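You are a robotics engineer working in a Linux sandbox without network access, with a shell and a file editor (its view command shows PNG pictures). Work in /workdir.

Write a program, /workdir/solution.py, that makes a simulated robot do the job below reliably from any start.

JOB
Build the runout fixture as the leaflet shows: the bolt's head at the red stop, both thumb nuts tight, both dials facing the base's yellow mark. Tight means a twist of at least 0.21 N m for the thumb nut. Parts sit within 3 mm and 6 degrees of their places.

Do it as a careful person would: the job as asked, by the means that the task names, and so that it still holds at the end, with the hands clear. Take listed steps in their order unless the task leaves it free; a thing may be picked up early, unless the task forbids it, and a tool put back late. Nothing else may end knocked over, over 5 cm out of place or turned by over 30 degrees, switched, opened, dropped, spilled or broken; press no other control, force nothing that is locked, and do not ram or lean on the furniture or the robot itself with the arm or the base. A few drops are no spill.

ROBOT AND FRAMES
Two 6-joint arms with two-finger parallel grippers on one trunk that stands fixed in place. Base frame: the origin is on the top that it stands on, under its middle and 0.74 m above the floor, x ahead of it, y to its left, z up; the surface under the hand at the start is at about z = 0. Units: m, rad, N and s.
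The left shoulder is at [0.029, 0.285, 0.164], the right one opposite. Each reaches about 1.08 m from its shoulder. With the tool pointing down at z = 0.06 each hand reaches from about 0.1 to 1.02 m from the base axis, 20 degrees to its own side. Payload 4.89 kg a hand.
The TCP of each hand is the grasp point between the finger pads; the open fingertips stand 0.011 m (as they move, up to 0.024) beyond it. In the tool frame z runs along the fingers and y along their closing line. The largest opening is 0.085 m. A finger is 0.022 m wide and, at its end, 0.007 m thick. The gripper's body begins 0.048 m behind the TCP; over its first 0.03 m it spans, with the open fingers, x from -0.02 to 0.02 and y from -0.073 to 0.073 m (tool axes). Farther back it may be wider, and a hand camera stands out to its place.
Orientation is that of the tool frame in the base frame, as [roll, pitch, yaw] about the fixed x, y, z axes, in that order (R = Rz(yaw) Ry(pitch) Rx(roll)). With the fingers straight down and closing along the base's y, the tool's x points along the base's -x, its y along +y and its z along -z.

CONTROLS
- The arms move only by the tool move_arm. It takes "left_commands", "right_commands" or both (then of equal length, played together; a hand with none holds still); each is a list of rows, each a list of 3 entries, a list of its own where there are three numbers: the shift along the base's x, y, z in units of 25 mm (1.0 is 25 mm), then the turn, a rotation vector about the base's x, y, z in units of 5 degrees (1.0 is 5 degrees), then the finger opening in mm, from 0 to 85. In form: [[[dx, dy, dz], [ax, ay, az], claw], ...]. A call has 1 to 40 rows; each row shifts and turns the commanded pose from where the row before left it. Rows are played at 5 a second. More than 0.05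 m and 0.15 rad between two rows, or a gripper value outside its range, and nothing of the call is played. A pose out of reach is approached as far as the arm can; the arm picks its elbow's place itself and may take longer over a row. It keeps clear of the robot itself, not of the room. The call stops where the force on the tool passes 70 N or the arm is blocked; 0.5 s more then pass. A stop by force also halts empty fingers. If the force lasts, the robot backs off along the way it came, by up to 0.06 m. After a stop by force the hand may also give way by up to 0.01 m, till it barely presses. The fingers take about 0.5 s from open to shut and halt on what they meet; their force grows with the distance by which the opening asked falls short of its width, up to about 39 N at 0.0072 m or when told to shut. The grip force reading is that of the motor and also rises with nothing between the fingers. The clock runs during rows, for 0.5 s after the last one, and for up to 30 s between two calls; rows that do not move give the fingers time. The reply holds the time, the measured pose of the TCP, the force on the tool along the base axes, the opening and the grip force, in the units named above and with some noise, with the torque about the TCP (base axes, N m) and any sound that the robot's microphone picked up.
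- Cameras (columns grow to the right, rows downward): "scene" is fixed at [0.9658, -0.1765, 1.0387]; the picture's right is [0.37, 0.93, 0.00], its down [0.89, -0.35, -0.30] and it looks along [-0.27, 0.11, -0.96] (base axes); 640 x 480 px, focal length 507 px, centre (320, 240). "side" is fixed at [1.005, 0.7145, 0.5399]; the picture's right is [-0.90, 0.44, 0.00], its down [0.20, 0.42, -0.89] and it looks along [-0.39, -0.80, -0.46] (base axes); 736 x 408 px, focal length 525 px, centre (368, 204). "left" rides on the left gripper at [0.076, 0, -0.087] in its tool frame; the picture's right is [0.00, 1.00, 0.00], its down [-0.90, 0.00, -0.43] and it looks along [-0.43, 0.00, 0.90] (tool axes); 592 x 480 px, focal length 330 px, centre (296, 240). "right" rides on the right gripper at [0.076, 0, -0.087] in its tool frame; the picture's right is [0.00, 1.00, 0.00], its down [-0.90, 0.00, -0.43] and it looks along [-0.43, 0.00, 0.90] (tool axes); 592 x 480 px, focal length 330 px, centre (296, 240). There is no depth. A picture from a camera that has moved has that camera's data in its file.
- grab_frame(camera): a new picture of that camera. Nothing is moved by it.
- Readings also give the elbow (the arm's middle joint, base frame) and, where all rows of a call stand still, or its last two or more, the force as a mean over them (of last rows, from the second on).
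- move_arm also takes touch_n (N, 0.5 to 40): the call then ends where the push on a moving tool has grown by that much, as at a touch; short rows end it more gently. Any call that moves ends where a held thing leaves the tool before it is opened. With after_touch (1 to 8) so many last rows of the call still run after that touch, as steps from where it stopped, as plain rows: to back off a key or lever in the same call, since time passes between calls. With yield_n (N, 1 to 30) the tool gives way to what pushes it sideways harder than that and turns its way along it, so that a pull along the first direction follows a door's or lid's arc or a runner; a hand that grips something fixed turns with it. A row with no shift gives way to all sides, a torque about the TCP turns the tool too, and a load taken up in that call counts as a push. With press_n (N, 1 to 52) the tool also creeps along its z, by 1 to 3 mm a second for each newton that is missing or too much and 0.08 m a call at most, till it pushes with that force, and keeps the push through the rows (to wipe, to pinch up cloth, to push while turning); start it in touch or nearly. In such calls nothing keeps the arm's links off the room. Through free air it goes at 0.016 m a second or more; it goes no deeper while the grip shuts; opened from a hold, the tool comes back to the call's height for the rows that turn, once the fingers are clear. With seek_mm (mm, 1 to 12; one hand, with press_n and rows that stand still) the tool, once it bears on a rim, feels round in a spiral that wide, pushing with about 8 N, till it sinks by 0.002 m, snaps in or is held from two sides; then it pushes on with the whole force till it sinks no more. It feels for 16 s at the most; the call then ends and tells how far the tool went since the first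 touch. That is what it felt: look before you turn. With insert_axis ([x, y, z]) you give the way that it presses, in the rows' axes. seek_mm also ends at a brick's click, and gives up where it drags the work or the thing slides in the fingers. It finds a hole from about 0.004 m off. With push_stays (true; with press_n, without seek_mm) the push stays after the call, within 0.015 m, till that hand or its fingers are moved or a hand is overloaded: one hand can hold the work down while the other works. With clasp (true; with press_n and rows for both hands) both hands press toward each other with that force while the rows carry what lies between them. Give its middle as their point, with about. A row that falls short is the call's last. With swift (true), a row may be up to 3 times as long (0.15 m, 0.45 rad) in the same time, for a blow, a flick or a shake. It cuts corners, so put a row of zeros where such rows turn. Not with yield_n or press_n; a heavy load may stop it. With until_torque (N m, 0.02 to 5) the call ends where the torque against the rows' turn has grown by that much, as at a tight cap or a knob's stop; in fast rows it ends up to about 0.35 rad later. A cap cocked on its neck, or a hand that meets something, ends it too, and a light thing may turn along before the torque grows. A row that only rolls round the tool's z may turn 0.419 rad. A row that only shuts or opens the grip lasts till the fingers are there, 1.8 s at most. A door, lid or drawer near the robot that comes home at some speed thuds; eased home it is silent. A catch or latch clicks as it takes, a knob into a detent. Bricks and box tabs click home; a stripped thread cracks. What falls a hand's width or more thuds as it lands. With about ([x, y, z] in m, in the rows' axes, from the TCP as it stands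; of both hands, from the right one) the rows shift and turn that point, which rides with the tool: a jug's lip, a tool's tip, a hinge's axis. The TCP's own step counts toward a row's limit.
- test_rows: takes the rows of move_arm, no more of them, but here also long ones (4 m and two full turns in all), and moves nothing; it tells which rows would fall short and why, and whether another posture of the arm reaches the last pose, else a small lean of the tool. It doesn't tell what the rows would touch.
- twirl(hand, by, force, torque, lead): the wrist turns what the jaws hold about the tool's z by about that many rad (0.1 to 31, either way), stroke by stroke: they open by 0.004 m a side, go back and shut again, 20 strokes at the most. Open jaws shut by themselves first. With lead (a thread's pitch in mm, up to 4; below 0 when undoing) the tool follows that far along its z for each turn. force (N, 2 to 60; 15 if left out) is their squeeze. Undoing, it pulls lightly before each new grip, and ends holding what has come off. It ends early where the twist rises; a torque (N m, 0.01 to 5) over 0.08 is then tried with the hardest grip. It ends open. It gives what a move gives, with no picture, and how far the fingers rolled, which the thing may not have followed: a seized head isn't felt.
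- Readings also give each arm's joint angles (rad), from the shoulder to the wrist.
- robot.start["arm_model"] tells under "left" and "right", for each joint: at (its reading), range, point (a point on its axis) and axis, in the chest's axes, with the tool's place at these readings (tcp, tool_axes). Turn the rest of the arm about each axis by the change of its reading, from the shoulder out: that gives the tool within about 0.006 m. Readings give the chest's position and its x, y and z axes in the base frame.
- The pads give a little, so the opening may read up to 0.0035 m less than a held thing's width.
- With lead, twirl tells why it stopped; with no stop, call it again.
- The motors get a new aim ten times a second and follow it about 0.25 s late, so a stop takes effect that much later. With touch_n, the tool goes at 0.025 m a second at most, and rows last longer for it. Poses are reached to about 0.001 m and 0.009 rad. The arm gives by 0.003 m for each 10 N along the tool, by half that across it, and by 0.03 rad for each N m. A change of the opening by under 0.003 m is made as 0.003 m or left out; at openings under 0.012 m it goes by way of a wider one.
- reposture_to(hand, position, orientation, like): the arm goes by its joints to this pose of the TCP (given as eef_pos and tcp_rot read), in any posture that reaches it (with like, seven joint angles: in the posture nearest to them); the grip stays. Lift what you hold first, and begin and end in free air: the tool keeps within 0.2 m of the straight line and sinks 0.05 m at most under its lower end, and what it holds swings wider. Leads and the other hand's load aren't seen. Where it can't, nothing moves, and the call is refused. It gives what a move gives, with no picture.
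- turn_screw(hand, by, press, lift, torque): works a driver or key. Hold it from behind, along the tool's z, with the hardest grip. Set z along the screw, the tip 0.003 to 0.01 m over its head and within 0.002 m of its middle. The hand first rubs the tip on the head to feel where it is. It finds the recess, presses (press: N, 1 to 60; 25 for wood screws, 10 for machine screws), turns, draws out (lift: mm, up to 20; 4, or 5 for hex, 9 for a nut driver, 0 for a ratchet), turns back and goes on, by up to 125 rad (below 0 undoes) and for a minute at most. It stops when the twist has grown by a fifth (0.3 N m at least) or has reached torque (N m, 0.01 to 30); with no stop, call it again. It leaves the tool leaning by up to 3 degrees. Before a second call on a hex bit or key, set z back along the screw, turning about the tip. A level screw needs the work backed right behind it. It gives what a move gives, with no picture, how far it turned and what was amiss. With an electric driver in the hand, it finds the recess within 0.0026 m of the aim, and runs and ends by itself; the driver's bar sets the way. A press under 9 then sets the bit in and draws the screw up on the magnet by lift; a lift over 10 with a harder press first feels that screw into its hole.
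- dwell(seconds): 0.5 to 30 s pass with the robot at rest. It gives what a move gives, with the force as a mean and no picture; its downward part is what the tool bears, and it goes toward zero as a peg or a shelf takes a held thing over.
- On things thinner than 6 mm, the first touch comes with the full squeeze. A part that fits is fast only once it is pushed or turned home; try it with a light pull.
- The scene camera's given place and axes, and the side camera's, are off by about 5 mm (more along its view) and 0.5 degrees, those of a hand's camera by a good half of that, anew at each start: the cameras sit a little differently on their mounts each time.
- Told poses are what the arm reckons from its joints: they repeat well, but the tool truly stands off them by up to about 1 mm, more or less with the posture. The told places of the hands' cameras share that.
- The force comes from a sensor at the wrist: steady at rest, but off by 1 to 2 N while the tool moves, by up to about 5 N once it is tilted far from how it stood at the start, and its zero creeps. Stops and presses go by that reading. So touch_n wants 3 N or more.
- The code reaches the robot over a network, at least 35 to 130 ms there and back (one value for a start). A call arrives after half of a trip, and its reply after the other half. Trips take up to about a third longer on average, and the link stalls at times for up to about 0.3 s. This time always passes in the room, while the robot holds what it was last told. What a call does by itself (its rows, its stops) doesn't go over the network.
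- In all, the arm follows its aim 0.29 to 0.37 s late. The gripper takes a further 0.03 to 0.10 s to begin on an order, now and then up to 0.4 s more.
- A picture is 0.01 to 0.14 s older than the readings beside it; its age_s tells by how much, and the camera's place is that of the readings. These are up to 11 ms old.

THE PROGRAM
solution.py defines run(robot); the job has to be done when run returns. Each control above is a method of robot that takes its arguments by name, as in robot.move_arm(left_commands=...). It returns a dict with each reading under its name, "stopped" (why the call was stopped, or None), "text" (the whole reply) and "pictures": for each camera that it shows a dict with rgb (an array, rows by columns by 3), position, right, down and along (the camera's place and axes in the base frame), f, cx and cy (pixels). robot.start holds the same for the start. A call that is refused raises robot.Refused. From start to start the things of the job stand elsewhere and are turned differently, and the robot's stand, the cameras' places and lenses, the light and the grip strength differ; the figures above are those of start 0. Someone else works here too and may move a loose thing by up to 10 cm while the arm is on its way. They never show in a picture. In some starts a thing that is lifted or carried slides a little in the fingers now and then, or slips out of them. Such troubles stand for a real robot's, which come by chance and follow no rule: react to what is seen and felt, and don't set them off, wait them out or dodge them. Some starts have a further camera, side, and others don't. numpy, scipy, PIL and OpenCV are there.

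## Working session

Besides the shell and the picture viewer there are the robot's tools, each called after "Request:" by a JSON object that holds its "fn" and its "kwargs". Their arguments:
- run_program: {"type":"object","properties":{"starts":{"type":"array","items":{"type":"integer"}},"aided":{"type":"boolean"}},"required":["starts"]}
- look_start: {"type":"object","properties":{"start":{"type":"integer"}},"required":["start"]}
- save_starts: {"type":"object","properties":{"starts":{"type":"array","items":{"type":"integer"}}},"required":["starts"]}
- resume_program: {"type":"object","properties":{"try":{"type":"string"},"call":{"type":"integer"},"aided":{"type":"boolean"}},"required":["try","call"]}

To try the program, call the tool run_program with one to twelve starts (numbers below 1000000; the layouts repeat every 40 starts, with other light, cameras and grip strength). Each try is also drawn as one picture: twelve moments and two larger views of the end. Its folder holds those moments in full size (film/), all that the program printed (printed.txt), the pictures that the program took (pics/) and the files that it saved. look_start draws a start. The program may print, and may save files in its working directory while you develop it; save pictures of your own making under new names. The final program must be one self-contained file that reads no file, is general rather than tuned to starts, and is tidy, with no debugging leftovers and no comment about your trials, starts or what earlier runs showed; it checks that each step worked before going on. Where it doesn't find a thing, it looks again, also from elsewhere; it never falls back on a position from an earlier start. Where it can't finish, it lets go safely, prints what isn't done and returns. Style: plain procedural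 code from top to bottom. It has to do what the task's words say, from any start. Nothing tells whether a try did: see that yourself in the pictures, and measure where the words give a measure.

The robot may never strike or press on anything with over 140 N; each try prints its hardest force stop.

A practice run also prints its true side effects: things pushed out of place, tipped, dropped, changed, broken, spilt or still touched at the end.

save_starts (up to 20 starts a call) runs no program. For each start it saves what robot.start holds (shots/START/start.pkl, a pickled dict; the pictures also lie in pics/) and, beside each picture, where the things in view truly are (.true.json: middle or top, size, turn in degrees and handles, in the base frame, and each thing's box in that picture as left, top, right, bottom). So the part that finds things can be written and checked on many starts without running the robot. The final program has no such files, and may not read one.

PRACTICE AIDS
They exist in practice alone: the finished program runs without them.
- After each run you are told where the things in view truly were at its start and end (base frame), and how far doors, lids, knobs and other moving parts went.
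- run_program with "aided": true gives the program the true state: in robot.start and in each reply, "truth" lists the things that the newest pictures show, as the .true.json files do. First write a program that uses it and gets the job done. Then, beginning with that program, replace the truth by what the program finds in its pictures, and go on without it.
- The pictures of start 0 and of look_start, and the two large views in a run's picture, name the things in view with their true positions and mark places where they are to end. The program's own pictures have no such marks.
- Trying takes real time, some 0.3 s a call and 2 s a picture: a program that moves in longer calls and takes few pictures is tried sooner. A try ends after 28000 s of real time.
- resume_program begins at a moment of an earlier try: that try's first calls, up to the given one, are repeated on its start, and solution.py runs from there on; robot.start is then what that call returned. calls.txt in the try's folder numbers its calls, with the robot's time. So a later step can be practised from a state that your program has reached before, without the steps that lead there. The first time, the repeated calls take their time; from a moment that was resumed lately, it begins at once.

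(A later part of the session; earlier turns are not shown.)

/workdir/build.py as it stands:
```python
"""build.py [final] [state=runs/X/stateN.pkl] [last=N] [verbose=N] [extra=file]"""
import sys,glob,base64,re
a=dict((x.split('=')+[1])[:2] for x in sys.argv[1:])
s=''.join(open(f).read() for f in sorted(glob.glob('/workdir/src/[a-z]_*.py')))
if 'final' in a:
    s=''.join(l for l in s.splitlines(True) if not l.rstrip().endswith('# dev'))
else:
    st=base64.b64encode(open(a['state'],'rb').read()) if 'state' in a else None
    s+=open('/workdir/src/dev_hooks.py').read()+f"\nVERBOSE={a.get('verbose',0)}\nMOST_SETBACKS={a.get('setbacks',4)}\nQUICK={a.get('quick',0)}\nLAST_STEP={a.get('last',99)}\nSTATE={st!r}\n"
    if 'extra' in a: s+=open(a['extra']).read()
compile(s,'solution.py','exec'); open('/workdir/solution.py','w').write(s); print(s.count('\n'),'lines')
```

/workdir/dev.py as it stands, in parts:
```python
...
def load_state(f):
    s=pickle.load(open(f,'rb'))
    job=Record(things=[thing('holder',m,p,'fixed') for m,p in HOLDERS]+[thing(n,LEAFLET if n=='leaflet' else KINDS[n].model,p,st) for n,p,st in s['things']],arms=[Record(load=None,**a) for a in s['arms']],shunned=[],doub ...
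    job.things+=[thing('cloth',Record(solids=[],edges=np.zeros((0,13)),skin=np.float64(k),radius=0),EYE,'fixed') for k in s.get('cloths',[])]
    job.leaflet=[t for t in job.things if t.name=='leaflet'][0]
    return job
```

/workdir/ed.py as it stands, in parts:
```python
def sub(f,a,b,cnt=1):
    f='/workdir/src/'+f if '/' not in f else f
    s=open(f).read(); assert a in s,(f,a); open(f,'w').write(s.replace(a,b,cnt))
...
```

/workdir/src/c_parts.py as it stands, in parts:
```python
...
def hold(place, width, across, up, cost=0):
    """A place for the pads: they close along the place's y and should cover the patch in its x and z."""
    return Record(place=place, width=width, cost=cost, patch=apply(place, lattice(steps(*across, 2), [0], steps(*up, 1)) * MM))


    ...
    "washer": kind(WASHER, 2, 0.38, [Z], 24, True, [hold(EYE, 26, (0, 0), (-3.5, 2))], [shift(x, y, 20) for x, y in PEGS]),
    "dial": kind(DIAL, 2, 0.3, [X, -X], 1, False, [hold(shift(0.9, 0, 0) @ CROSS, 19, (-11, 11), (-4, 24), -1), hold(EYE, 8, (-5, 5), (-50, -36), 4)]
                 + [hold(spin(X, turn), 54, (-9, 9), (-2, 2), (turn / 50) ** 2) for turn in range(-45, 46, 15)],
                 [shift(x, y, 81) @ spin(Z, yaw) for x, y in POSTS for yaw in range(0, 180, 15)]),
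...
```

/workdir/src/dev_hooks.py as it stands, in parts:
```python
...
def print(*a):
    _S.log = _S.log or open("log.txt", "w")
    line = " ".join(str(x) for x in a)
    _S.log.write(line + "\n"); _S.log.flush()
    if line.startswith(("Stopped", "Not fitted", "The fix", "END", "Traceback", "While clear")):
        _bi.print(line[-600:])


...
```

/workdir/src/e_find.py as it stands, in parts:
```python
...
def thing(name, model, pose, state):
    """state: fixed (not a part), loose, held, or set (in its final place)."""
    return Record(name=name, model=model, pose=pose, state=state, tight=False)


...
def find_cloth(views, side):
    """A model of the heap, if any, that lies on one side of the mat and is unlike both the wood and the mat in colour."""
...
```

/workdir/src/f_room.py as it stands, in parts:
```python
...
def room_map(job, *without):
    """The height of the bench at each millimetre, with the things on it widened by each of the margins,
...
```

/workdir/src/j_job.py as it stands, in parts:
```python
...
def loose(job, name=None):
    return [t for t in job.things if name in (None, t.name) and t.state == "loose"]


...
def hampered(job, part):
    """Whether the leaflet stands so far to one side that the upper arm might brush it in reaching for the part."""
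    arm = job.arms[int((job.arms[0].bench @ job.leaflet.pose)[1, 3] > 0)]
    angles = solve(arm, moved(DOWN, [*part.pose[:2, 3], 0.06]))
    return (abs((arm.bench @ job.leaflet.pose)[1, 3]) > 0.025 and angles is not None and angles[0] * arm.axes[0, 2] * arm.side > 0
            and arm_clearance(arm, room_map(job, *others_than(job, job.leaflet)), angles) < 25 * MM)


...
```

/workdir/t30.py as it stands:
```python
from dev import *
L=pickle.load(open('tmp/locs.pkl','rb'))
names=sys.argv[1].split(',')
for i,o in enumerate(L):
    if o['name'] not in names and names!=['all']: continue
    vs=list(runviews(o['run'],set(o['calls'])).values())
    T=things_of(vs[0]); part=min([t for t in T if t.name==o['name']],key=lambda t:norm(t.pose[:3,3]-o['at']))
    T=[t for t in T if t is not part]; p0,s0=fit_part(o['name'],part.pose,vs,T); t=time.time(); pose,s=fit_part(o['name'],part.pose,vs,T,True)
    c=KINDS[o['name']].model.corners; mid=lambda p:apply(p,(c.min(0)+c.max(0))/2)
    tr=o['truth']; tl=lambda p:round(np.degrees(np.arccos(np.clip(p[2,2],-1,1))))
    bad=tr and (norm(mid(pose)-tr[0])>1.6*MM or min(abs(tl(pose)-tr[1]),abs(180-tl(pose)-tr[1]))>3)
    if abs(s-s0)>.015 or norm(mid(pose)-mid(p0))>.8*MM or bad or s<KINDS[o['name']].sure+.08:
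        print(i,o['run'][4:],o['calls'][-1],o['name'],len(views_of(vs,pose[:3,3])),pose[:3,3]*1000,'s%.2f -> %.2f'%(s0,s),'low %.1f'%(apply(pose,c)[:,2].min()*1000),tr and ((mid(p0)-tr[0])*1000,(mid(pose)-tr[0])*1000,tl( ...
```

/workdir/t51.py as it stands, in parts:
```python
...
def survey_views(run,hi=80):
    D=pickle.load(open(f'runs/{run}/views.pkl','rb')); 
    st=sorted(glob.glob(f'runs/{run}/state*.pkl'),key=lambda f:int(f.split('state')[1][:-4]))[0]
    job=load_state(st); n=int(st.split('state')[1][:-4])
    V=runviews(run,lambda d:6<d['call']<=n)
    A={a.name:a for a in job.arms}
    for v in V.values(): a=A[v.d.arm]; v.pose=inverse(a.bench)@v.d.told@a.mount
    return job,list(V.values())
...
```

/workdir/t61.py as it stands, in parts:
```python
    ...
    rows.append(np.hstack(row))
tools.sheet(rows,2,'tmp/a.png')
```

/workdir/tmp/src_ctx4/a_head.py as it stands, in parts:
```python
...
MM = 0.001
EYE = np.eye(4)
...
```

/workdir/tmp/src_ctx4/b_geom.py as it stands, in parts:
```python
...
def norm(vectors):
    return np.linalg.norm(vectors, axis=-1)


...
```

```bash
cd /workdir; ps aux | grep t69 | head; cat tmp/t69a.txt; echo ---; cat tmp/t69b.txt
```

```text
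agent    17922  0.0  0.0   4320  2684 ?        S    04:51   0:00 grep t69
026_start16 36 96 s missing []
  plan vee [  11.4 -374.8   20. ] ('right', False, np.float64(6.2), 30, np.float64(12.0), np.float64(23.0))
  plan vee [ 131.9 -384.3   19.4] None
  plan dial [-31.  458.2  10.6] ('left', False, np.float64(11.0), 8, np.float64(15.0), np.float64(15.0))
026_start27 37 49 s missing []
  new dial [-131.   233.4   10.6] [-1. -0. -0.] 184.2 0.4594123688217738
  plan dial [-131.   233.4   10.6] ('right', False, np.float64(6.8), 54, np.float64(30.0), np.float64(30.0))
026_start28 36 56 s missing []
026_start29 36 59 s missing []
  new nut [228.  311.8  10. ] [-0.4  0.   0.9] 5.0 0.3642310235679687
026_start30 36 91 s missing []
026_start31 36 69 s missing []
  plan nut [150.7 353.5  18. ] None
  plan dowel [ -28.  -390.2    6. ] ('right', False, np.float64(7.3), 12, np.float64(38.0), np.float64(52.0))
026_start32 36 54 s missing []
  plan dial [220.5 417.1  10.6] None
026_start33 36 51 s missing []
  plan dial [-107.3  323.4   10.6] ('left', False, np.float64(6.2), 54, np.float64(0.0), np.float64(0.0))
---
025_start10 36 99 s missing []
  plan riser [-206.1 -286.9    6. ] ('right', False, np.float64(8.0), 64, np.float64(37.0), np.float64(38.0))
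025_start13 36 54 s missing []
  plan nut [206.9 399.3   8. ] None
025_start15 36 62 s missing []
  plan nut [173.5 381.3   8. ] None
  plan dial [-82.9 301.9  17.2] ('left', False, np.float64(8.2), 54, np.float64(5.0), np.float64(23.0))
  plan nut [ 22.  371.4  10.2] ('left', False, np.float64(6.1), 28, np.float64(13.0), np.float64(22.0))
Traceback (most recent call last):
  File "/workdir/t69.py", line 3, in <module>
    job,V=survey_views(run); old=loose(job)
          ~~~~~~~~~~~~^^^^^
  File "/workdir/t51.py", line 4, in survey_views
    D=pickle.load(open(f'runs/{run}/views.pkl','rb'));
                  ~~~~^^^^^^^^^^^^^^^^^^^^^^^^^^^^^^
FileNotFoundError: [Errno 2] No such file or directory: 'runs/025_start16/views.pkl'
```

```bash
cd /workdir && cat > t70.py <<'EOF'
from t51 import *
ims=[]
for run in sys.argv[1:]:
    job,V=survey_views(run)
    job.things=[t for t in job.things if t.name!='cloth']
    for a in job.arms:
        own=[v for v in V if v.d.arm==a.name and abs(v.pose[2,3]-0.3)<0.03 and v.d.call>10]
        job.things.append(thing('cloth',find_cloth(own,a.side),EYE,'fixed'))
    h=room_map(job).heights[1]
    im=cv2.applyColorMap(np.uint8(np.clip(h/0.08,0,1)**.6*255),cv2.COLORMAP_TURBO)[:,100:-100]
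    im=cv2.resize(im[50:],None,fx=.42,fy=.42,interpolation=cv2.INTER_AREA); cv2.putText(im,run,(5,20),0,.6,(255,255,255),2); ims.append(im)
while len(ims)%2: ims.append(ims[0]*0)
cv2.imwrite('tmp/a.png',np.vstack([np.hstack(ims[i:i+2]) for i in range(0,len(ims),2)]))
EOF
time python t70.py 026_start16 025_start13 025_start15 026_start31 026_start32 026_start33
```

```text
real	0m12.269s
user	0m15.126s
sys	0m0.387s
```

View /workdir/tmp/a.png

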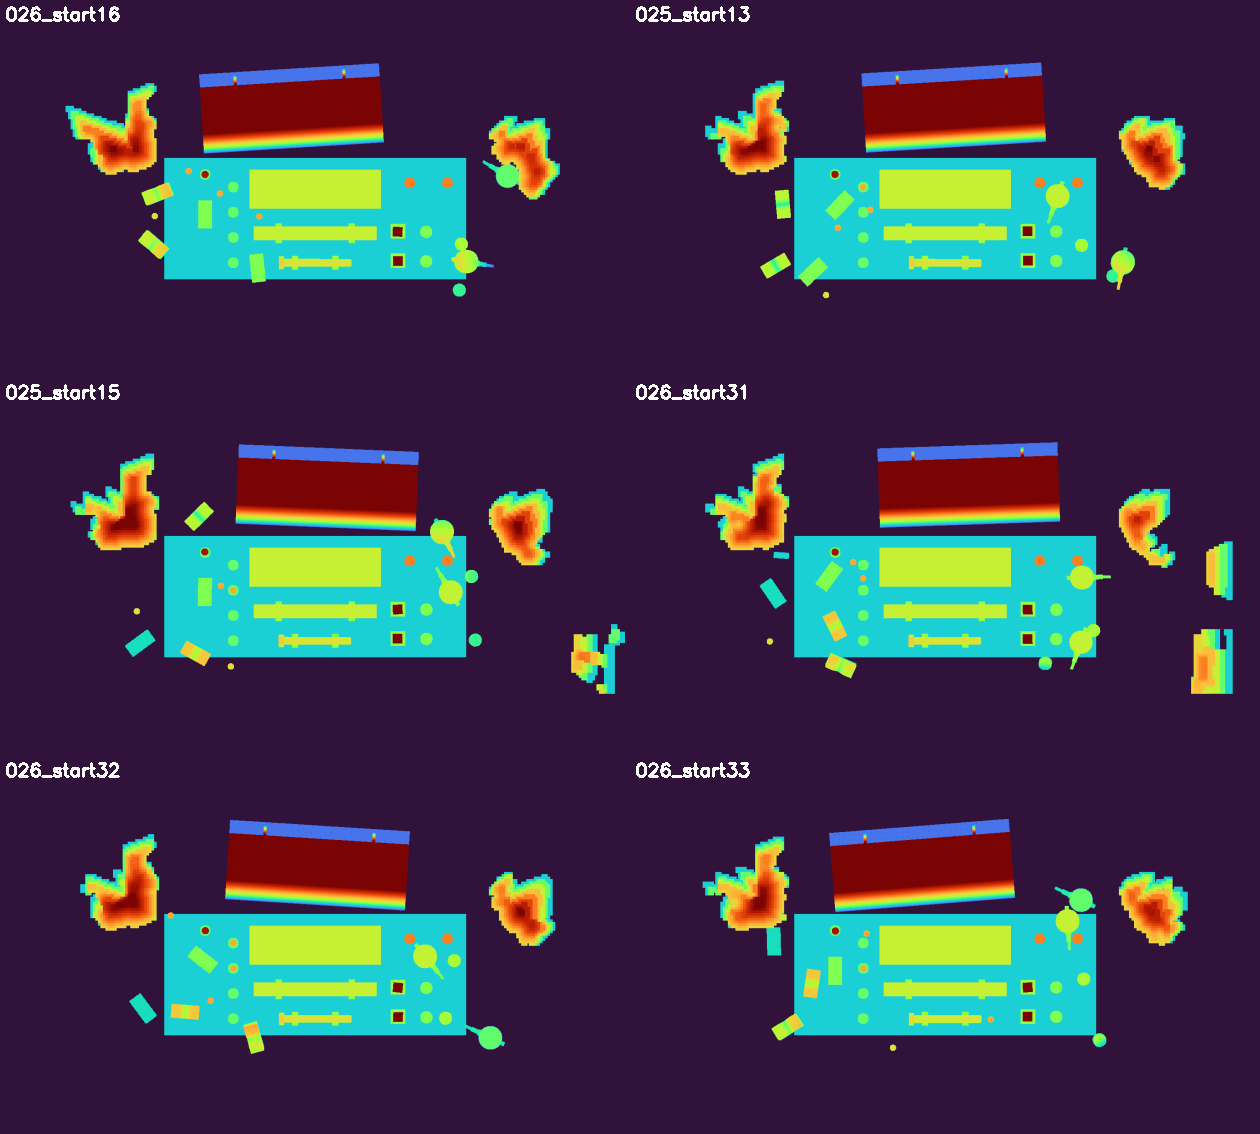

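```bash
cd /workdir && cat > t71.py <<'EOF'
from t51 import *
for run,name,at in (('026_start16','vee',(131.9,-384.3)),('025_start15','nut',(173.5,381.3)),('026_start32','dial',(220.5,417.1))):
    st=sorted(glob.glob(f'runs/{run}/state*.pkl'),key=lambda f:int(f.split('state')[1][:-4]))[0]
    job=load_state(st)
    p=min(loose(job,name),key=lambda t:norm(t.pose[:2,3]-np.array(at)*MM))
    print(run,name,hampered(job,p))
EOF
python t71.py; (python t69.py 025_start17 025_start18 025_start20 025_start22 025_start23 025_start25 025_start26 > tmp/t69a.txt 2>&1 &) ; timeout 560 python t69.py 025_start9 023_start1 023_start11 023_start21 023_start24 023_start3 023_start5 > tmp/t69b.txt 2>&1; cat tmp/t69a.txt tmp/t69b.txt
```

```text
026_start16 vee True
025_start15 nut True
026_start32 dial True
025_start17 36 61 s missing []
025_start18 36 66 s missing []
  plan dowel [ -29.5 -378.1    6. ] ('right', False, np.float64(9.8), 12, np.float64(0.0), np.float64(0.0))
025_start20 36 113 s missing []
025_start22 36 65 s missing []
  plan vee [  46. -429.   14.] None
025_start23 36 65 s missing []
  plan nut [208.3 341.6  18. ] ('left', False, np.float64(6.2), 28, np.float64(30.0), np.float64(30.0))
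  plan dial [ 42.  431.9  10.6] ('left', False, np.float64(11.1), 8, np.float64(15.0), np.float64(15.0))
025_start25 36 66 s missing []
025_start9 36 52 s missing []
  plan nut [167.2 377.6   8. ] None
023_start1 36 110 s missing []
  new dial [-42.3 336.8  37.4] [-0.6 -0.7  0.3] 290.8 0.4757108966109431
  plan dial [229.3 437.4  10.6] None
  plan dial [-42.3 336.8  37.4] ('left', False, np.float64(7.6), 54, np.float64(52.0), np.float64(0.0))
023_start11 36 118 s missing []
  new vee [231.5   7.7  17.7] [ 0.4 -0.   0.9] 1.5 0.5547577175793017
023_start21 36 67 s missing []
  plan dowel [ 253.8 -340.    17. ] None
  plan vee [ 105.  -391.9   14. ] None
023_start24 36 94 s missing []
  plan nut [131.2 367.4  12.7] None
```

```bash
cd /workdir && cat tmp/t69a.txt | tail -3; cat tmp/t69b.txt | tail -4; grep -l "^plan dial .* 8 [0-9]* [0-9]* \[" runs/*/log.txt runs/*/printed.txt 2>/dev/null; grep -h -A14 "^plan dial [a-z]* [A-Za-z]* [0-9.]* [0-9.]* [0-9.]* 8 " runs/02*/log.txt | cut -c1-190 | head -80
```

```text
  plan nut [208.3 341.6  18. ] ('left', False, np.float64(6.2), 28, np.float64(30.0), np.float64(30.0))
  plan dial [ 42.  431.9  10.6] ('left', False, np.float64(11.1), 8, np.float64(15.0), np.float64(15.0))
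025_start25 36 66 s missing []
  plan dowel [ 253.8 -340.    17. ] None
  plan vee [ 105.  -391.9   14. ] None
023_start24 36 94 s missing []
  plan nut [131.2 367.4  12.7] None
```

```bash
cd /workdir && cat ed.py; cat > tmp/e104.py <<'EOF'
from ed import *
sub('c_parts', ", hold(EYE, 8, (-5, 5), (-50, -36), 4)]\n", "]\n")
EOF
PYTHONPATH=. python tmp/e104.py; grep -n '"dial": kind' -A3 src/c_parts.py; pkill -f t69.py; cp tmp/t30_new.txt tmp/t30_old.txt; (timeout 550 python t30.py all > tmp/t30_new.txt 2>&1 &); timeout 500 python t69.py 025_start23 026_start16 025_start26 023_start3 023_start5; sleep 60; diff <(cut -d' ' -f1-4 tmp/t30_old.txt) <(cut -d' ' -f1-4 tmp/t30_new.txt)
```

```text
def sub(f,a,b,cnt=1):
    f='/workdir/src/'+f if '/' not in f else f
    s=open(f).read(); assert a in s,(f,a); open(f,'w').write(s.replace(a,b,cnt))
def between(f,a,b,new):
    f='/workdir/src/'+f if '/' not in f else f
    s=open(f).read(); i=s.index(a); j=s.index(b,i+1) if b else len(s); open(f,'w').write(s[:i]+new+s[j:])
90:    "dial": kind(DIAL, 2, 0.3, [X, -X], 1, False, [hold(shift(0.9, 0, 0) @ CROSS, 19, (-11, 11), (-4, 24), -1), hold(EYE, 8, (-5, 5), (-50, -36), 4)]
91-                 + [hold(spin(X, turn), 54, (-9, 9), (-2, 2), (turn / 50) ** 2) for turn in range(-45, 46, 15)],
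92-                 [shift(x, y, 81) @ spin(Z, yaw) for x, y in POSTS for yaw in range(0, 180, 15)]),
93-    "riser": kind(RISER, 2, 0.4, [Z, X], 2, True, [hold(CROSS, 30, (-11, 11), (-3.5, 6)), hold(EYE, 64, (-11, 11), (-3.5, 6)),
025_start23 36 68 s missing []
  plan nut [208.3 341.6  18. ] ('left', False, np.float64(6.2), 28, np.float64(30.0), np.float64(30.0))
  plan dial [ 42.  431.9  10.6] ('left', False, np.float64(11.1), 8, np.float64(15.0), np.float64(15.0))
026_start16 36 131 s missing []
  plan vee [  11.4 -374.8   20. ] ('right', False, np.float64(6.2), 30, np.float64(12.0), np.float64(23.0))
  plan vee [ 131.9 -384.3   19.4] None
  plan dial [-31.  458.2  10.6] ('left', False, np.float64(11.0), 8, np.float64(15.0), np.float64(15.0))
025_start26 36 71 s missing []
023_start3 36 66 s missing []
  plan dial [-75.3 320.4  19. ] ('left', False, np.float64(6.5), 54, np.float64(0.0), np.float64(0.0))
46d45
< 243 start19 600 nutTraceback (most recent call last):
  File "/workdir/tmp/e104.py", line 2, in <module>
    sub('c_parts', ", hold(EYE, 8, (-5, 5), (-50, -36), 4)]\n", "]\n")
    ~~~^^^^^^^^^^^^^^^^^^^^^^^^^^^^^^^^^^^^^^^^^^^^^^^^^^^^^^^^^^^^^^^
  File "/workdir/ed.py", line 3, in sub
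    s=open(f).read(); assert a in s,(f,a); open(f,'w').write(s.replace(a,b,cnt))
      ~~~~^^^
FileNotFoundError: [Errno 2] No such file or directory: '/workdir/src/c_parts'
```

```bash
cd /workdir && sed -i "s/'c_parts'/'c_parts.py'/" tmp/e104.py && PYTHONPATH=. python tmp/e104.py; grep -n '"dial": kind' -A2 src/c_parts.py; pgrep -af "t30|t69"; wc -l tmp/t30_old.txt tmp/t30_new.txt; tail -3 tmp/t30_old.txt tmp/t30_new.txt | cut -c1-200
```

```text
90:    "dial": kind(DIAL, 2, 0.3, [X, -X], 1, False, [hold(shift(0.9, 0, 0) @ CROSS, 19, (-11, 11), (-4, 24), -1)]
91-                 + [hold(spin(X, turn), 54, (-9, 9), (-2, 2), (turn / 50) ** 2) for turn in range(-45, 46, 15)],
92-                 [shift(x, y, 81) @ spin(Z, yaw) for x, y in POSTS for yaw in range(0, 180, 15)]),
   46 tmp/t30_old.txt
   45 tmp/t30_new.txt
   91 totaltail: option used in invalid context -- 3
```

```bash
cd /workdir && python build.py setbacks=14
free -m
```

```text
2007 lines
               total        used        free      shared  buff/cache   available
Mem:            3984         344        3704          13         118        3640
Swap:              0           0           0
```

Request:
{"fn": "run_program", "kwargs": {"starts": [34,35,36,37,38,39,56,67]}}

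```text
start 34: the program ran to its end; ended at 1330 s after 627 calls; force stops 0; side effects: none; picture: runs/028_start34/film.png
truly, at the start (base frame, m): dowel pin middle [0.536, -0.433, 0.017], turned -144.0 degrees; dowel pin middle [0.63, -0.344, 0.027], turned -51.0 degrees; dowel pin middle [0.543, -0.267, 0.027], turned -74.0 degrees; dowel pin middle [0.503, -0.275, 0.027], turned -4.0 degrees; riser block middle [0.708, -0.152, 0.011], turned 170.0 degrees; vee block middle [0.434, -0.353, 0.024], turned -78.0 degrees; riser block middle [0.535, -0.312, 0.016], turned 90.0 degrees; vee block middle [0.601, -0.421, 0.022], turned 133.0 degrees; end stop middle [0.44, -0.312, 0.042], turned 90.0 degrees; long test bolt middle [0.65, -0.05, 0.026], turned 180.0 degrees; gauge bridge middle [0.58, -0.05, 0.024], turned 90.0 degrees; square column middle [0.645, 0.147, 0.065], turned 90.0 degrees; thick washer middle [0.645, 0.215, 0.02], turned 90.0 degrees; square column middle [0.575, 0.147, 0.065], turned 90.0 degrees; thick washer middle [0.575, 0.215, 0.02], turned 90.0 degrees; dial gauge middle [0.449, 0.138, 0.02], turned 63.0 degrees
truly, at the end (base frame, m): dowel pin middle [0.495, 0.013, 0.035], turned -142.0 degrees; dowel pin middle [0.455, 0.012, 0.035], turned -45.0 degrees; dowel pin middle [0.495, -0.112, 0.035], turned -75.0 degrees; dowel pin middle [0.455, -0.112, 0.035], turned 0.0 degrees; riser block middle [0.475, 0.012, 0.036], turned -90.0 degrees; vee block middle [0.475, -0.111, 0.056], turned -90.0 degrees; riser block middle [0.475, -0.112, 0.036], turned 89.0 degrees; vee block middle [0.475, 0.013, 0.056], turned 90.0 degrees; end stop middle [0.475, -0.15, 0.05], turned 28.0 degrees; long test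 bolt middle [0.475, -0.057, 0.067], turned 180.0 degrees; gauge bridge middle [0.475, -0.051, 0.106], turned 90.0 degrees; square column middle [0.475, 0.08, 0.073], turned 88.0 degrees; thick washer middle [0.475, 0.079, 0.114], turned 100.0 degrees; square column middle [0.475, -0.18, 0.073], turned -2.0 degrees; thick washer middle [0.475, -0.18, 0.114], turned 93.0 degrees; dial gauge middle [0.475, -0.083, 0.127], turned 90.0 degrees
The fixture is built.
END call 627 t1330 cpu232 setbacks 0 mem 623 cores 2

start 35: the program ran to its end; ended at 1368 s after 624 calls; force stops 0; side effects: none; picture: runs/028_start35/film.png
truly, at the start (base frame, m): dowel pin middle [0.579, -0.011, 0.027], turned -63.0 degrees; dowel pin middle [0.667, 0.096, 0.017], turned 150.0 degrees; dowel pin middle [0.521, -0.117, 0.027], turned -41.0 degrees; dowel pin middle [0.44, -0.125, 0.027], turned 37.0 degrees; riser block middle [0.535, -0.344, 0.006], turned 161.0 degrees; vee block middle [0.668, -0.102, 0.014], turned -169.0 degrees; riser block middle [0.485, -0.162, 0.016], turned 90.0 degrees; vee block middle [0.449, -0.311, 0.014], turned 175.0 degrees; end stop middle [0.39, -0.162, 0.042], turned 90.0 degrees; long test bolt middle [0.6, 0.1, 0.026], turned 180.0 degrees; gauge bridge middle [0.53, 0.1, 0.024], turned 90.0 degrees; square column middle [0.595, 0.297, 0.065], turned 90.0 degrees; thick washer middle [0.595, 0.365, 0.02], turned 90.0 degrees; square column middle [0.525, 0.297, 0.065], turned 90.0 degrees; thick washer middle [0.525, 0.365, 0.02], turned 90.0 degrees; dial gauge middle [0.45, 0.369, 0.02], turned 127.0 degrees
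truly, at the end (base frame, m): dowel pin middle [0.445, 0.039, 0.035], turned -56.0 degrees; dowel pin middle [0.405, 0.162, 0.035], turned 153.0 degrees; dowel pin middle [0.445, 0.162, 0.035], turned -40.0 degrees; dowel pin middle [0.405, 0.038, 0.035], turned 40.0 degrees; riser block middle [0.425, 0.162, 0.036], turned 90.0 degrees; vee block middle [0.425, 0.039, 0.056], turned -90.0 degrees; riser block middle [0.425, 0.039, 0.036], turned 91.0 degrees; vee block middle [0.425, 0.162, 0.056], turned 90.0 degrees; end stop middle [0.425, -0.001, 0.05], turned 164.0 degrees; long test bolt middle [0.425, 0.092, 0.067], turned 180.0 degrees; gauge bridge middle [0.425, 0.1, 0.106], turned 90.0 degrees; square column middle [0.425, 0.23, 0.073], turned 88.0 degrees; thick washer middle [0.425, 0.23, 0.114], turned 86.0 degrees; square column middle [0.425, -0.03, 0.073], turned -1.0 degrees; thick washer middle [0.425, -0.03, 0.114], turned 90.0 degrees; dial gauge middle [0.426, 0.067, 0.127], turned 90.0 degrees
The fixture is built.
END call 624 t1368 cpu239 setbacks 0 mem 589 cores 2

start 36: the program ran to its end; ended at 1230 s after 593 calls; force stops 0; side effects: none; picture: runs/028_start36/film.png
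truly, at the start (base frame, m): dowel pin middle [0.676, -0.121, 0.027], turned -9.0 degrees; dowel pin middle [0.497, -0.327, 0.017], turned 107.0 degrees; dowel pin middle [0.573, -0.127, 0.027], turned -99.0 degrees; dowel pin middle [0.479, -0.215, 0.027], turned 31.0 degrees; riser block middle [0.642, -0.252, 0.016], turned -110.0 degrees; vee block middle [0.679, -0.36, 0.014], turned -77.0 degrees; riser block middle [0.545, -0.205, 0.016], turned -64.0 degrees; vee block middle [0.604, -0.364, 0.014], turned -165.0 degrees; end stop middle [0.44, -0.212, 0.042], turned 90.0 degrees; long test bolt middle [0.65, 0.05, 0.026], turned 180.0 degrees; gauge bridge middle [0.58, 0.05, 0.024], turned 90.0 degrees; square column middle [0.645, 0.247, 0.065], turned 90.0 degrees; thick washer middle [0.645, 0.315, 0.02], turned 90.0 degrees; square column middle [0.575, 0.247, 0.065], turned 90.0 degrees; thick washer middle [0.575, 0.315, 0.02], turned 90.0 degrees; dial gauge middle [0.455, 0.314, 0.02], turned 70.0 degrees
truly, at the end (base frame, m): dowel pin middle [0.455, 0.112, 0.035], turned -9.0 degrees; dowel pin middle [0.495, 0.112, 0.035], turned 107.0 degrees; dowel pin middle [0.455, -0.012, 0.035], turned -101.0 degrees; dowel pin middle [0.495, -0.012, 0.035], turned 31.0 degrees; riser block middle [0.475, 0.112, 0.036], turned -90.0 degrees; vee block middle [0.475, 0.112, 0.056], turned -90.0 degrees; riser block middle [0.475, -0.012, 0.036], turned -90.0 degrees; vee block middle [0.475, -0.012, 0.056], turned -90.0 degrees; end stop middle [0.475, -0.05, 0.05], turned 89.0 degrees; long test bolt middle [0.475, 0.043, 0.067], turned 180.0 degrees; gauge bridge middle [0.475, 0.05, 0.106], turned 90.0 degrees; square column middle [0.475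, 0.18, 0.073], turned 88.0 degrees; thick washer middle [0.475, 0.18, 0.114], turned 86.0 degrees; square column middle [0.475, -0.08, 0.073], turned 178.0 degrees; thick washer middle [0.475, -0.08, 0.114], turned 78.0 degrees; dial gauge middle [0.476, 0.083, 0.127], turned 90.0 degrees
The fixture is built.
END call 593 t1230 cpu192 setbacks 0 mem 589 cores 2

start 37: the program ran to its end; ended at 2698 s after 1171 calls; force stops 0; side effects: none; picture: runs/028_start37/film.png
truly, at the start (base frame, m): dowel pin middle [0.506, -0.252, 0.027], turned -102.0 degrees; dowel pin middle [0.709, -0.297, 0.006], turned -87.0 degrees; dowel pin middle [0.542, -0.112, 0.027], turned -33.0 degrees; dowel pin middle [0.47, -0.145, 0.027], turned 90.0 degrees; riser block middle [0.608, -0.366, 0.006], turned -84.0 degrees; vee block middle [0.615, -0.281, 0.024], turned -99.0 degrees; riser block middle [0.535, -0.212, 0.016], turned 90.0 degrees; vee block middle [0.366, -0.277, 0.014], turned 180.0 degrees; end stop middle [0.44, -0.212, 0.042], turned 90.0 degrees; long test bolt middle [0.65, 0.05, 0.026], turned 180.0 degrees; gauge bridge middle [0.58, 0.05, 0.024], turned 90.0 degrees; square column middle [0.645, 0.247, 0.065], turned 90.0 degrees; thick washer middle [0.645, 0.315, 0.02], turned 90.0 degrees; square column middle [0.575, 0.247, 0.065], turned 90.0 degrees; thick washer middle [0.575, 0.315, 0.02], turned 90.0 degrees; dial gauge middle [0.439, 0.297, 0.02], turned 114.0 degrees
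truly, at the end (base frame, m): dowel pin middle [0.455, 0.112, 0.035], turned -104.0 degrees; dowel pin middle [0.495, 0.112, 0.035], turned 13.0 degrees; dowel pin middle [0.455, -0.012, 0.035], turned -37.0 degrees; dowel pin middle [0.495, -0.012, 0.035], turned 98.0 degrees; riser block middle [0.475, 0.112, 0.036], turned -90.0 degrees; vee block middle [0.475, 0.112, 0.056], turned -90.0 degrees; riser block middle [0.475, -0.012, 0.036], turned 90.0 degrees; vee block middle [0.475, -0.012, 0.056], turned 90.0 degrees; end stop middle [0.475, -0.051, 0.05], turned 18.0 degrees; long test bolt middle [0.475, 0.043, 0.067], turned 180.0 degrees; gauge bridge middle [0.476, 0.051, 0.106], turned 90.0 degrees; square column middle [0.475, 0.18, 0.073], turned 88.0 degrees; thick washer middle [0.475, 0.18, 0.114], turned 87.0 degrees; square column middle [0.475, -0.08, 0.073], turned -2.0 degrees; thick washer middle [0.475, -0.08, 0.114], turned 89.0 degrees; dial gauge middle [0.476, 0.017, 0.127], turned 90.0 degrees
Stopped: a dial cannot be found.
Not fitted: dial.
END call 1171 t2698 cpu1630 setbacks 12 mem 622 cores 2

start 38: the program ran to its end; ended at 1360 s after 641 calls; force stops 0; side effects: none; picture: runs/028_start38/film.png
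truly, at the start (base frame, m): dowel pin middle [0.734, -0.076, 0.017], turned -92.0 degrees; dowel pin middle [0.729, -0.313, 0.017], turned 60.0 degrees; dowel pin middle [0.504, -0.155, 0.027], turned -87.0 degrees; dowel pin middle [0.472, -0.182, 0.027], turned 56.0 degrees; riser block middle [0.679, -0.213, 0.016], turned -55.0 degrees; vee block middle [0.43, -0.268, 0.024], turned 6.0 degrees; riser block middle [0.535, -0.212, 0.016], turned 90.0 degrees; vee block middle [0.558, -0.377, 0.014], turned 140.0 degrees; end stop middle [0.44, -0.212, 0.042], turned 90.0 degrees; long test bolt middle [0.65, 0.05, 0.026], turned 180.0 degrees; gauge bridge middle [0.58, 0.05, 0.024], turned 90.0 degrees; square column middle [0.646, 0.247, 0.065], turned 90.0 degrees; thick washer middle [0.645, 0.315, 0.02], turned 90.0 degrees; square column middle [0.575, 0.247, 0.065], turned 90.0 degrees; thick washer middle [0.575, 0.315, 0.02], turned 90.0 degrees; dial gauge middle [0.481, 0.387, 0.02], turned 28.0 degrees
truly, at the end (base frame, m): dowel pin middle [0.455, 0.112, 0.035], turned -90.0 degrees; dowel pin middle [0.495, 0.112, 0.035], turned 62.0 degrees; dowel pin middle [0.455, -0.012, 0.035], turned -80.0 degrees; dowel pin middle [0.495, -0.012, 0.035], turned 59.0 degrees; riser block middle [0.475, 0.112, 0.036], turned -90.0 degrees; vee block middle [0.475, -0.012, 0.056], turned 90.0 degrees; riser block middle [0.475, -0.012, 0.036], turned 90.0 degrees; vee block middle [0.475, 0.112, 0.056], turned 90.0 degrees; end stop middle [0.475, -0.051, 0.05], turned 20.0 degrees; long test bolt middle [0.475, 0.043, 0.067], turned 180.0 degrees; gauge bridge middle [0.475, 0.05, 0.106], turned 90.0 degrees; square column middle [0.475, 0.18,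 0.073], turned 88.0 degrees; thick washer middle [0.475, 0.18, 0.114], turned 91.0 degrees; square column middle [0.475, -0.08, 0.073], turned -2.0 degrees; thick washer middle [0.475, -0.08, 0.114], turned 82.0 degrees; dial gauge middle [0.476, 0.083, 0.127], turned 90.0 degrees
The fixture is built.
END call 641 t1360 cpu204 setbacks 1 mem 622 cores 2

start 39: the program ran to its end; ended at 1451 s after 673 calls; force stops 0; side effects: none; picture: runs/028_start39/film.png
truly, at the start (base frame, m): dowel pin middle [0.621, -0.169, 0.027], turned -9.0 degrees; dowel pin middle [0.619, -0.275, 0.027], turned -1.0 degrees; dowel pin middle [0.499, -0.227, 0.027], turned -19.0 degrees; dowel pin middle [0.47, -0.245, 0.027], turned 90.0 degrees; riser block middle [0.564, -0.484, 0.006], turned -77.0 degrees; vee block middle [0.72, -0.398, 0.015], turned -21.0 degrees; riser block middle [0.56, -0.32, 0.016], turned 150.0 degrees; vee block middle [0.705, -0.302, 0.02], turned 8.0 degrees; end stop middle [0.44, -0.312, 0.042], turned 90.0 degrees; long test bolt middle [0.651, -0.05, 0.026], turned -180.0 degrees; gauge bridge middle [0.58, -0.05, 0.024], turned 90.0 degrees; square column middle [0.645, 0.147, 0.065], turned 90.0 degrees; thick washer middle [0.645, 0.215, 0.02], turned 90.0 degrees; square column middle [0.575, 0.147, 0.065], turned 90.0 degrees; thick washer middle [0.575, 0.215, 0.02], turned 90.0 degrees; dial gauge middle [0.588, 0.274, 0.02], turned -116.0 degrees
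truly, at the end (base frame, m): dowel pin middle [0.455, 0.012, 0.035], turned -3.0 degrees; dowel pin middle [0.495, 0.013, 0.035], turned 0.0 degrees; dowel pin middle [0.455, -0.112, 0.035], turned -19.0 degrees; dowel pin middle [0.495, -0.112, 0.035], turned 111.0 degrees; riser block middle [0.476, 0.013, 0.036], turned -90.0 degrees; vee block middle [0.475, 0.013, 0.056], turned 90.0 degrees; riser block middle [0.476, -0.112, 0.036], turned 89.0 degrees; vee block middle [0.476, -0.112, 0.056], turned 90.0 degrees; end stop middle [0.475, -0.15, 0.05], turned 96.0 degrees; long test bolt middle [0.475, -0.058, 0.067], turned -180.0 degrees; gauge bridge middle [0.475, -0.05, 0.106], turned 90.0 degrees; square column middle [0.475, 0.08, 0.073], turned 88.0 degrees; thick washer middle [0.475, 0.08, 0.114], turned 71.0 degrees; square column middle [0.475, -0.18, 0.073], turned -2.0 degrees; thick washer middle [0.475, -0.18, 0.114], turned 79.0 degrees; dial gauge middle [0.475, -0.083, 0.127], turned 90.0 degrees
The fixture is built.
END call 673 t1451 cpu207 setbacks 2 mem 592 cores 2

start 56: the program ran to its end; ended at 1380 s after 654 calls; force stops 0; side effects: none; picture: runs/028_start56/film.png
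truly, at the start (base frame, m): dowel pin middle [0.382, -0.401, 0.027], turned 42.0 degrees; dowel pin middle [0.489, -0.482, 0.017], turned 7.0 degrees; dowel pin middle [0.49, -0.233, 0.027], turned -74.0 degrees; dowel pin middle [0.435, -0.327, 0.027], turned 89.0 degrees; riser block middle [0.613, -0.237, 0.016], turned -84.0 degrees; vee block middle [0.557, -0.484, 0.02], turned 139.0 degrees; riser block middle [0.485, -0.362, 0.016], turned 90.0 degrees; vee block middle [0.436, -0.474, 0.021], turned -159.0 degrees; end stop middle [0.39, -0.362, 0.042], turned 90.0 degrees; long test bolt middle [0.6, -0.1, 0.026], turned 180.0 degrees; gauge bridge middle [0.53, -0.1, 0.024], turned 90.0 degrees; square column middle [0.595, 0.097, 0.065], turned 90.0 degrees; thick washer middle [0.595, 0.165, 0.02], turned 90.0 degrees; square column middle [0.525, 0.097, 0.065], turned 90.0 degrees; thick washer middle [0.525, 0.165, 0.02], turned 90.0 degrees; dial gauge middle [0.384, 0.344, 0.011], turned 148.0 degrees
truly, at the end (base frame, m): dowel pin middle [0.405, -0.038, 0.035], turned 41.0 degrees; dowel pin middle [0.445, -0.038, 0.035], turned 4.0 degrees; dowel pin middle [0.405, -0.162, 0.035], turned -78.0 degrees; dowel pin middle [0.445, -0.162, 0.035], turned 92.0 degrees; riser block middle [0.425, -0.162, 0.036], turned -90.0 degrees; vee block middle [0.425, -0.038, 0.056], turned 90.0 degrees; riser block middle [0.425, -0.038, 0.036], turned 90.0 degrees; vee block middle [0.425, -0.162, 0.056], turned -90.0 degrees; end stop middle [0.425, -0.2, 0.05], turned 159.0 degrees; long test bolt middle [0.425, -0.107, 0.067], turned -180.0 degrees; gauge bridge middle [0.425, -0.1, 0.106], turned 90.0 degrees; square column middle [0.425, 0.03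, 0.073], turned 88.0 degrees; thick washer middle [0.425, 0.03, 0.114], turned 80.0 degrees; square column middle [0.425, -0.23, 0.073], turned 179.0 degrees; thick washer middle [0.425, -0.23, 0.114], turned 100.0 degrees; dial gauge middle [0.425, -0.067, 0.127], turned 90.0 degrees
The fixture is built.
END call 654 t1380 cpu177 setbacks 1 mem 596 cores 2

start 67: the program ran to its end; ended at 1428 s after 669 calls; force stops 0; side effects: none; picture: runs/028_start67/film.png
truly, at the start (base frame, m): dowel pin middle [0.563, -0.275, 0.027], turned -116.0 degrees; dowel pin middle [0.696, -0.011, 0.017], turned 37.0 degrees; dowel pin middle [0.509, -0.252, 0.027], turned -155.0 degrees; dowel pin middle [0.484, -0.279, 0.027], turned 174.0 degrees; riser block middle [0.7, -0.353, 0.012], turned -6.0 degrees; vee block middle [0.634, -0.437, 0.02], turned 139.0 degrees; riser block middle [0.535, -0.312, 0.016], turned 90.0 degrees; vee block middle [0.366, -0.323, 0.014], turned -148.0 degrees; end stop middle [0.44, -0.312, 0.042], turned 90.0 degrees; long test bolt middle [0.65, -0.05, 0.026], turned 180.0 degrees; gauge bridge middle [0.58, -0.05, 0.024], turned 90.0 degrees; square column middle [0.645, 0.147, 0.065], turned 90.0 degrees; thick washer middle [0.645, 0.215, 0.02], turned 90.0 degrees; square column middle [0.575, 0.147, 0.065], turned 90.0 degrees; thick washer middle [0.575, 0.215, 0.02], turned 90.0 degrees; dial gauge middle [0.352, 0.197, 0.01], turned -32.0 degrees
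truly, at the end (base frame, m): dowel pin middle [0.495, 0.012, 0.035], turned -123.0 degrees; dowel pin middle [0.455, 0.012, 0.035], turned 37.0 degrees; dowel pin middle [0.455, -0.112, 0.035], turned -150.0 degrees; dowel pin middle [0.495, -0.112, 0.035], turned 173.0 degrees; riser block middle [0.475, 0.012, 0.036], turned -89.0 degrees; vee block middle [0.475, 0.012, 0.056], turned 90.0 degrees; riser block middle [0.475, -0.112, 0.036], turned 90.0 degrees; vee block middle [0.475, -0.112, 0.056], turned 90.0 degrees; end stop middle [0.475, -0.151, 0.05], turned 151.0 degrees; long test bolt middle [0.475, -0.058, 0.067], turned -180.0 degrees; gauge bridge middle [0.475, -0.05, 0.106], turned 90.0 degrees; square column middle [0.475, 0.08, 0.073], turned 88.0 degrees; thick washer middle [0.474, 0.08, 0.114], turned 98.0 degrees; square column middle [0.475, -0.18, 0.073], turned 178.0 degrees; thick washer middle [0.475, -0.18, 0.114], turned 77.0 degrees; dial gauge middle [0.475, -0.084, 0.127], turned 90.0 degrees
The fixture is built.
END call 669 t1428 cpu238 setbacks 2 mem 592 cores 2
```

```bash
cd /workdir
for s in 38 39 56 67; do echo == $s; grep -A1 "^Trying\|^drag" runs/028_start$s/log.txt | cut -c1-200; done; echo == 37; grep "^Trying\|^drag\|CHECKPOINT\|^plan\|(at #" runs/028_start37/log.txt | cut -c1-170
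```

```text
== 38
Trying again: the nut slipped out of the fingers.
   (at #512 t832)
== 39
Trying again: the riser has been moved.
   (at #259 t424)
--
Trying again: the column is not where it was.
   (at #455 t740)
== 56
drag dial left 0.3 [ 20.1 -34.8   0. ] 0.0
  #104 t180 located dial at[-34.3 457.7  10.6] d[-0.8 -0.6  0. ] r[-0.  -0.   0.1] s0.45
--
Trying again: the vee slipped out of the fingers.
   (at #328 t544)
== 67
Trying again: the dial slipped out of the fingers.
   (at #113 t210)
--
Trying again: the vee has been moved.
   (at #324 t577)
== 37
CHECKPOINT call 79 done 0 t106 cpu78 missing []
plan dial left False 5.0 0.0 0.0 54 70 70 [-6.  0. 15.]
Trying again: the dial slipped out of the fingers.
   (at #91 t165)
CHECKPOINT call 104 done 0 t182 cpu133 missing []
plan dial left False 4.9 0.0 0.0 54 70 70 [ 0.  0. 15.]
CHECKPOINT call 122 done 0 t249 cpu164 missing []
plan dial left True 3.2 45.0 47.0 54 70 70 [-6.  0. 15.]
CHECKPOINT call 142 done 0 t286 cpu170 missing []
plan dial left True 3.3 30.0 60.0 54 70 70 [ 6.  0. 15.]
CHECKPOINT call 162 done 0 t326 cpu178 missing []
plan dowel right True 0.4 0.0 0.0 12 28 28 [ 0.  0. 21.]
CHECKPOINT call 190 done 1 t373 cpu181 missing []
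plan dowel right True 0.4 0.0 0.0 12 28 28 [ 0.  0. 21.]
CHECKPOINT call 216 done 2 t410 cpu183 missing []
plan dowel right True 0.3 0.0 0.0 12 28 28 [ 0.  0. 21.]
CHECKPOINT call 243 done 3 t450 cpu186 missing []
plan dowel right False 6.9 38.0 52.0 12 28 28 [-2.  0. 26.]
CHECKPOINT call 261 done 3 t482 cpu191 missing []
plan dowel right True 0.3 0.0 0.0 12 28 28 [ 0.  0. 21.]
CHECKPOINT call 288 done 4 t525 cpu194 missing []
plan riser right True 0.6 0.0 0.0 30 46 46 [ 0. -0. 20.]
CHECKPOINT call 308 done 5 t556 cpu197 missing []
plan riser right True 0.7 0.0 0.0 30 46 46 [ 0. -0. 20.]
CHECKPOINT call 328 done 6 t585 cpu199 missing []
plan vee right True 1.6 0.0 0.0 30 44 46 [-0. -0. 16.]
CHECKPOINT call 348 done 7 t618 cpu202 missing []
plan vee right True 0.5 0.0 0.0 30 46 46 [-0. -0. 13.]
CHECKPOINT call 367 done 8 t646 cpu205 missing []
plan stop right True 0.4 0.0 0.0 14 30 30 [ 0.  0. 28.]
CHECKPOINT call 391 done 9 t681 cpu208 missing []
plan bolt right True 0.2 0.0 0.0 16 32 32 [-0. -0. 10.]
CHECKPOINT call 410 done 10 t708 cpu212 missing []
plan column left True 0.5 0.0 0.0 20 36 36 [ 0.  0. 21.]
CHECKPOINT call 435 done 11 t756 cpu216 missing []
plan column left True 0.3 0.0 0.0 20 36 36 [ 0.  0. 21.]
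CHECKPOINT call 460 done 12 t794 cpu219 missing []
plan bridge left True 0.2 0.0 0.0 30 46 46 [ 0. -0. 12.]
CHECKPOINT call 479 done 13 t823 cpu223 missing []
plan washer left True 1.1 0.0 0.0 26 40 42 [-3.  0. 18.]
CHECKPOINT call 501 done 14 t857 cpu228 missing []
plan washer left True 1.1 0.0 0.0 26 40 42 [-0.  0. 18.]
CHECKPOINT call 521 done 15 t887 cpu231 missing []
plan nut left True 0.5 0.0 0.0 28 44 44 [ 0.  0. 18.]
CHECKPOINT call 542 done 16 t1078 cpu234 missing []
plan nut left True 1.8 43.0 0.0 28 42 44 [ 0.  0. 20.]
CHECKPOINT call 563 done 17 t1269 cpu237 missing []
plan dial left True -0.4 0.0 0.0 19 35 35 [-0. -1. 16.]
Trying again: the dial slipped out of the fingers.
   (at #576 t1293)
CHECKPOINT call 588 done 17 t1314 cpu302 missing []
Trying again: the nut is not where it was.
   (at #608 t1381)
CHECKPOINT call 621 done 16 t1397 cpu311 missing []
plan nut left True 0.5 4.0 0.0 28 44 44 [ 0.  0. 18.]
CHECKPOINT call 636 done 17 t1426 cpu313 missing []
drag dial right 0.0 [ -0.  -40.2   0. ] 0.0
Trying again: the dial is not where it was.
   (at #653 t1462)
CHECKPOINT call 666 done 17 t1492 cpu345 missing []
drag dial right 2.0 [ -0.  -40.2   0. ] 0.0
Trying again: the dial is not where it was.
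   (at #682 t1542)
CHECKPOINT call 695 done 17 t1571 cpu377 missing []
drag dial right 4.0 [ -0.  -40.2   0. ] 0.0
Trying again: the dial is not where it was.
   (at #711 t1619)
CHECKPOINT call 724 done 17 t1649 cpu407 missing []
drag dial right 6.0 [ -0.  -40.2   0. ] 0.0
Trying again: the dial is not where it was.
   (at #740 t1696)
CHECKPOINT call 753 done 17 t1725 cpu437 missing []
Trying again: the dial leaves no room for the fingers.
   (at #753 t1725)
CHECKPOINT call 767 done 17 t1766 cpu503 missing []
Trying again: the dial leaves no room for the fingers.
   (at #767 t1766)
CHECKPOINT call 779 done 17 t1813 cpu574 missing []
Trying again: the dial leaves no room for the fingers.
   (at #779 t1813)
CHECKPOINT call 791 done 17 t1860 cpu637 missing []
Trying again: the dial leaves no room for the fingers.
   (at #791 t1860)
CHECKPOINT call 803 done 17 t1907 cpu761 missing ['dial']
CHECKPOINT call 853 done 17 t2002 cpu853 missing ['dial']
CHECKPOINT call 865 done 17 t2049 cpu970 missing ['dial']
plan dial left True -0.6 0.0 0.0 19 35 35 [-0. -1. 16.]
CHECKPOINT call 886 done 18 t2110 cpu974 missing ['dial']
CHECKPOINT call 936 done 18 t2176 cpu1104 missing ['dial']
CHECKPOINT call 986 done 18 t2270 cpu1210 missing ['dial']
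CHECKPOINT call 1036 done 18 t2364 cpu1305 missing ['dial']
CHECKPOINT call 1086 done 18 t2459 cpu1401 missing []
Trying again: the dial is not where it was.
   (at #1093 t2500)
CHECKPOINT call 1106 done 18 t2522 cpu1474 missing ['dial']
CHECKPOINT call 1155 done 18 t2611 cpu1576 missing ['dial']
CHECKPOINT call 1168 done 18 t2661 cpu1630 missing ['dial']
```

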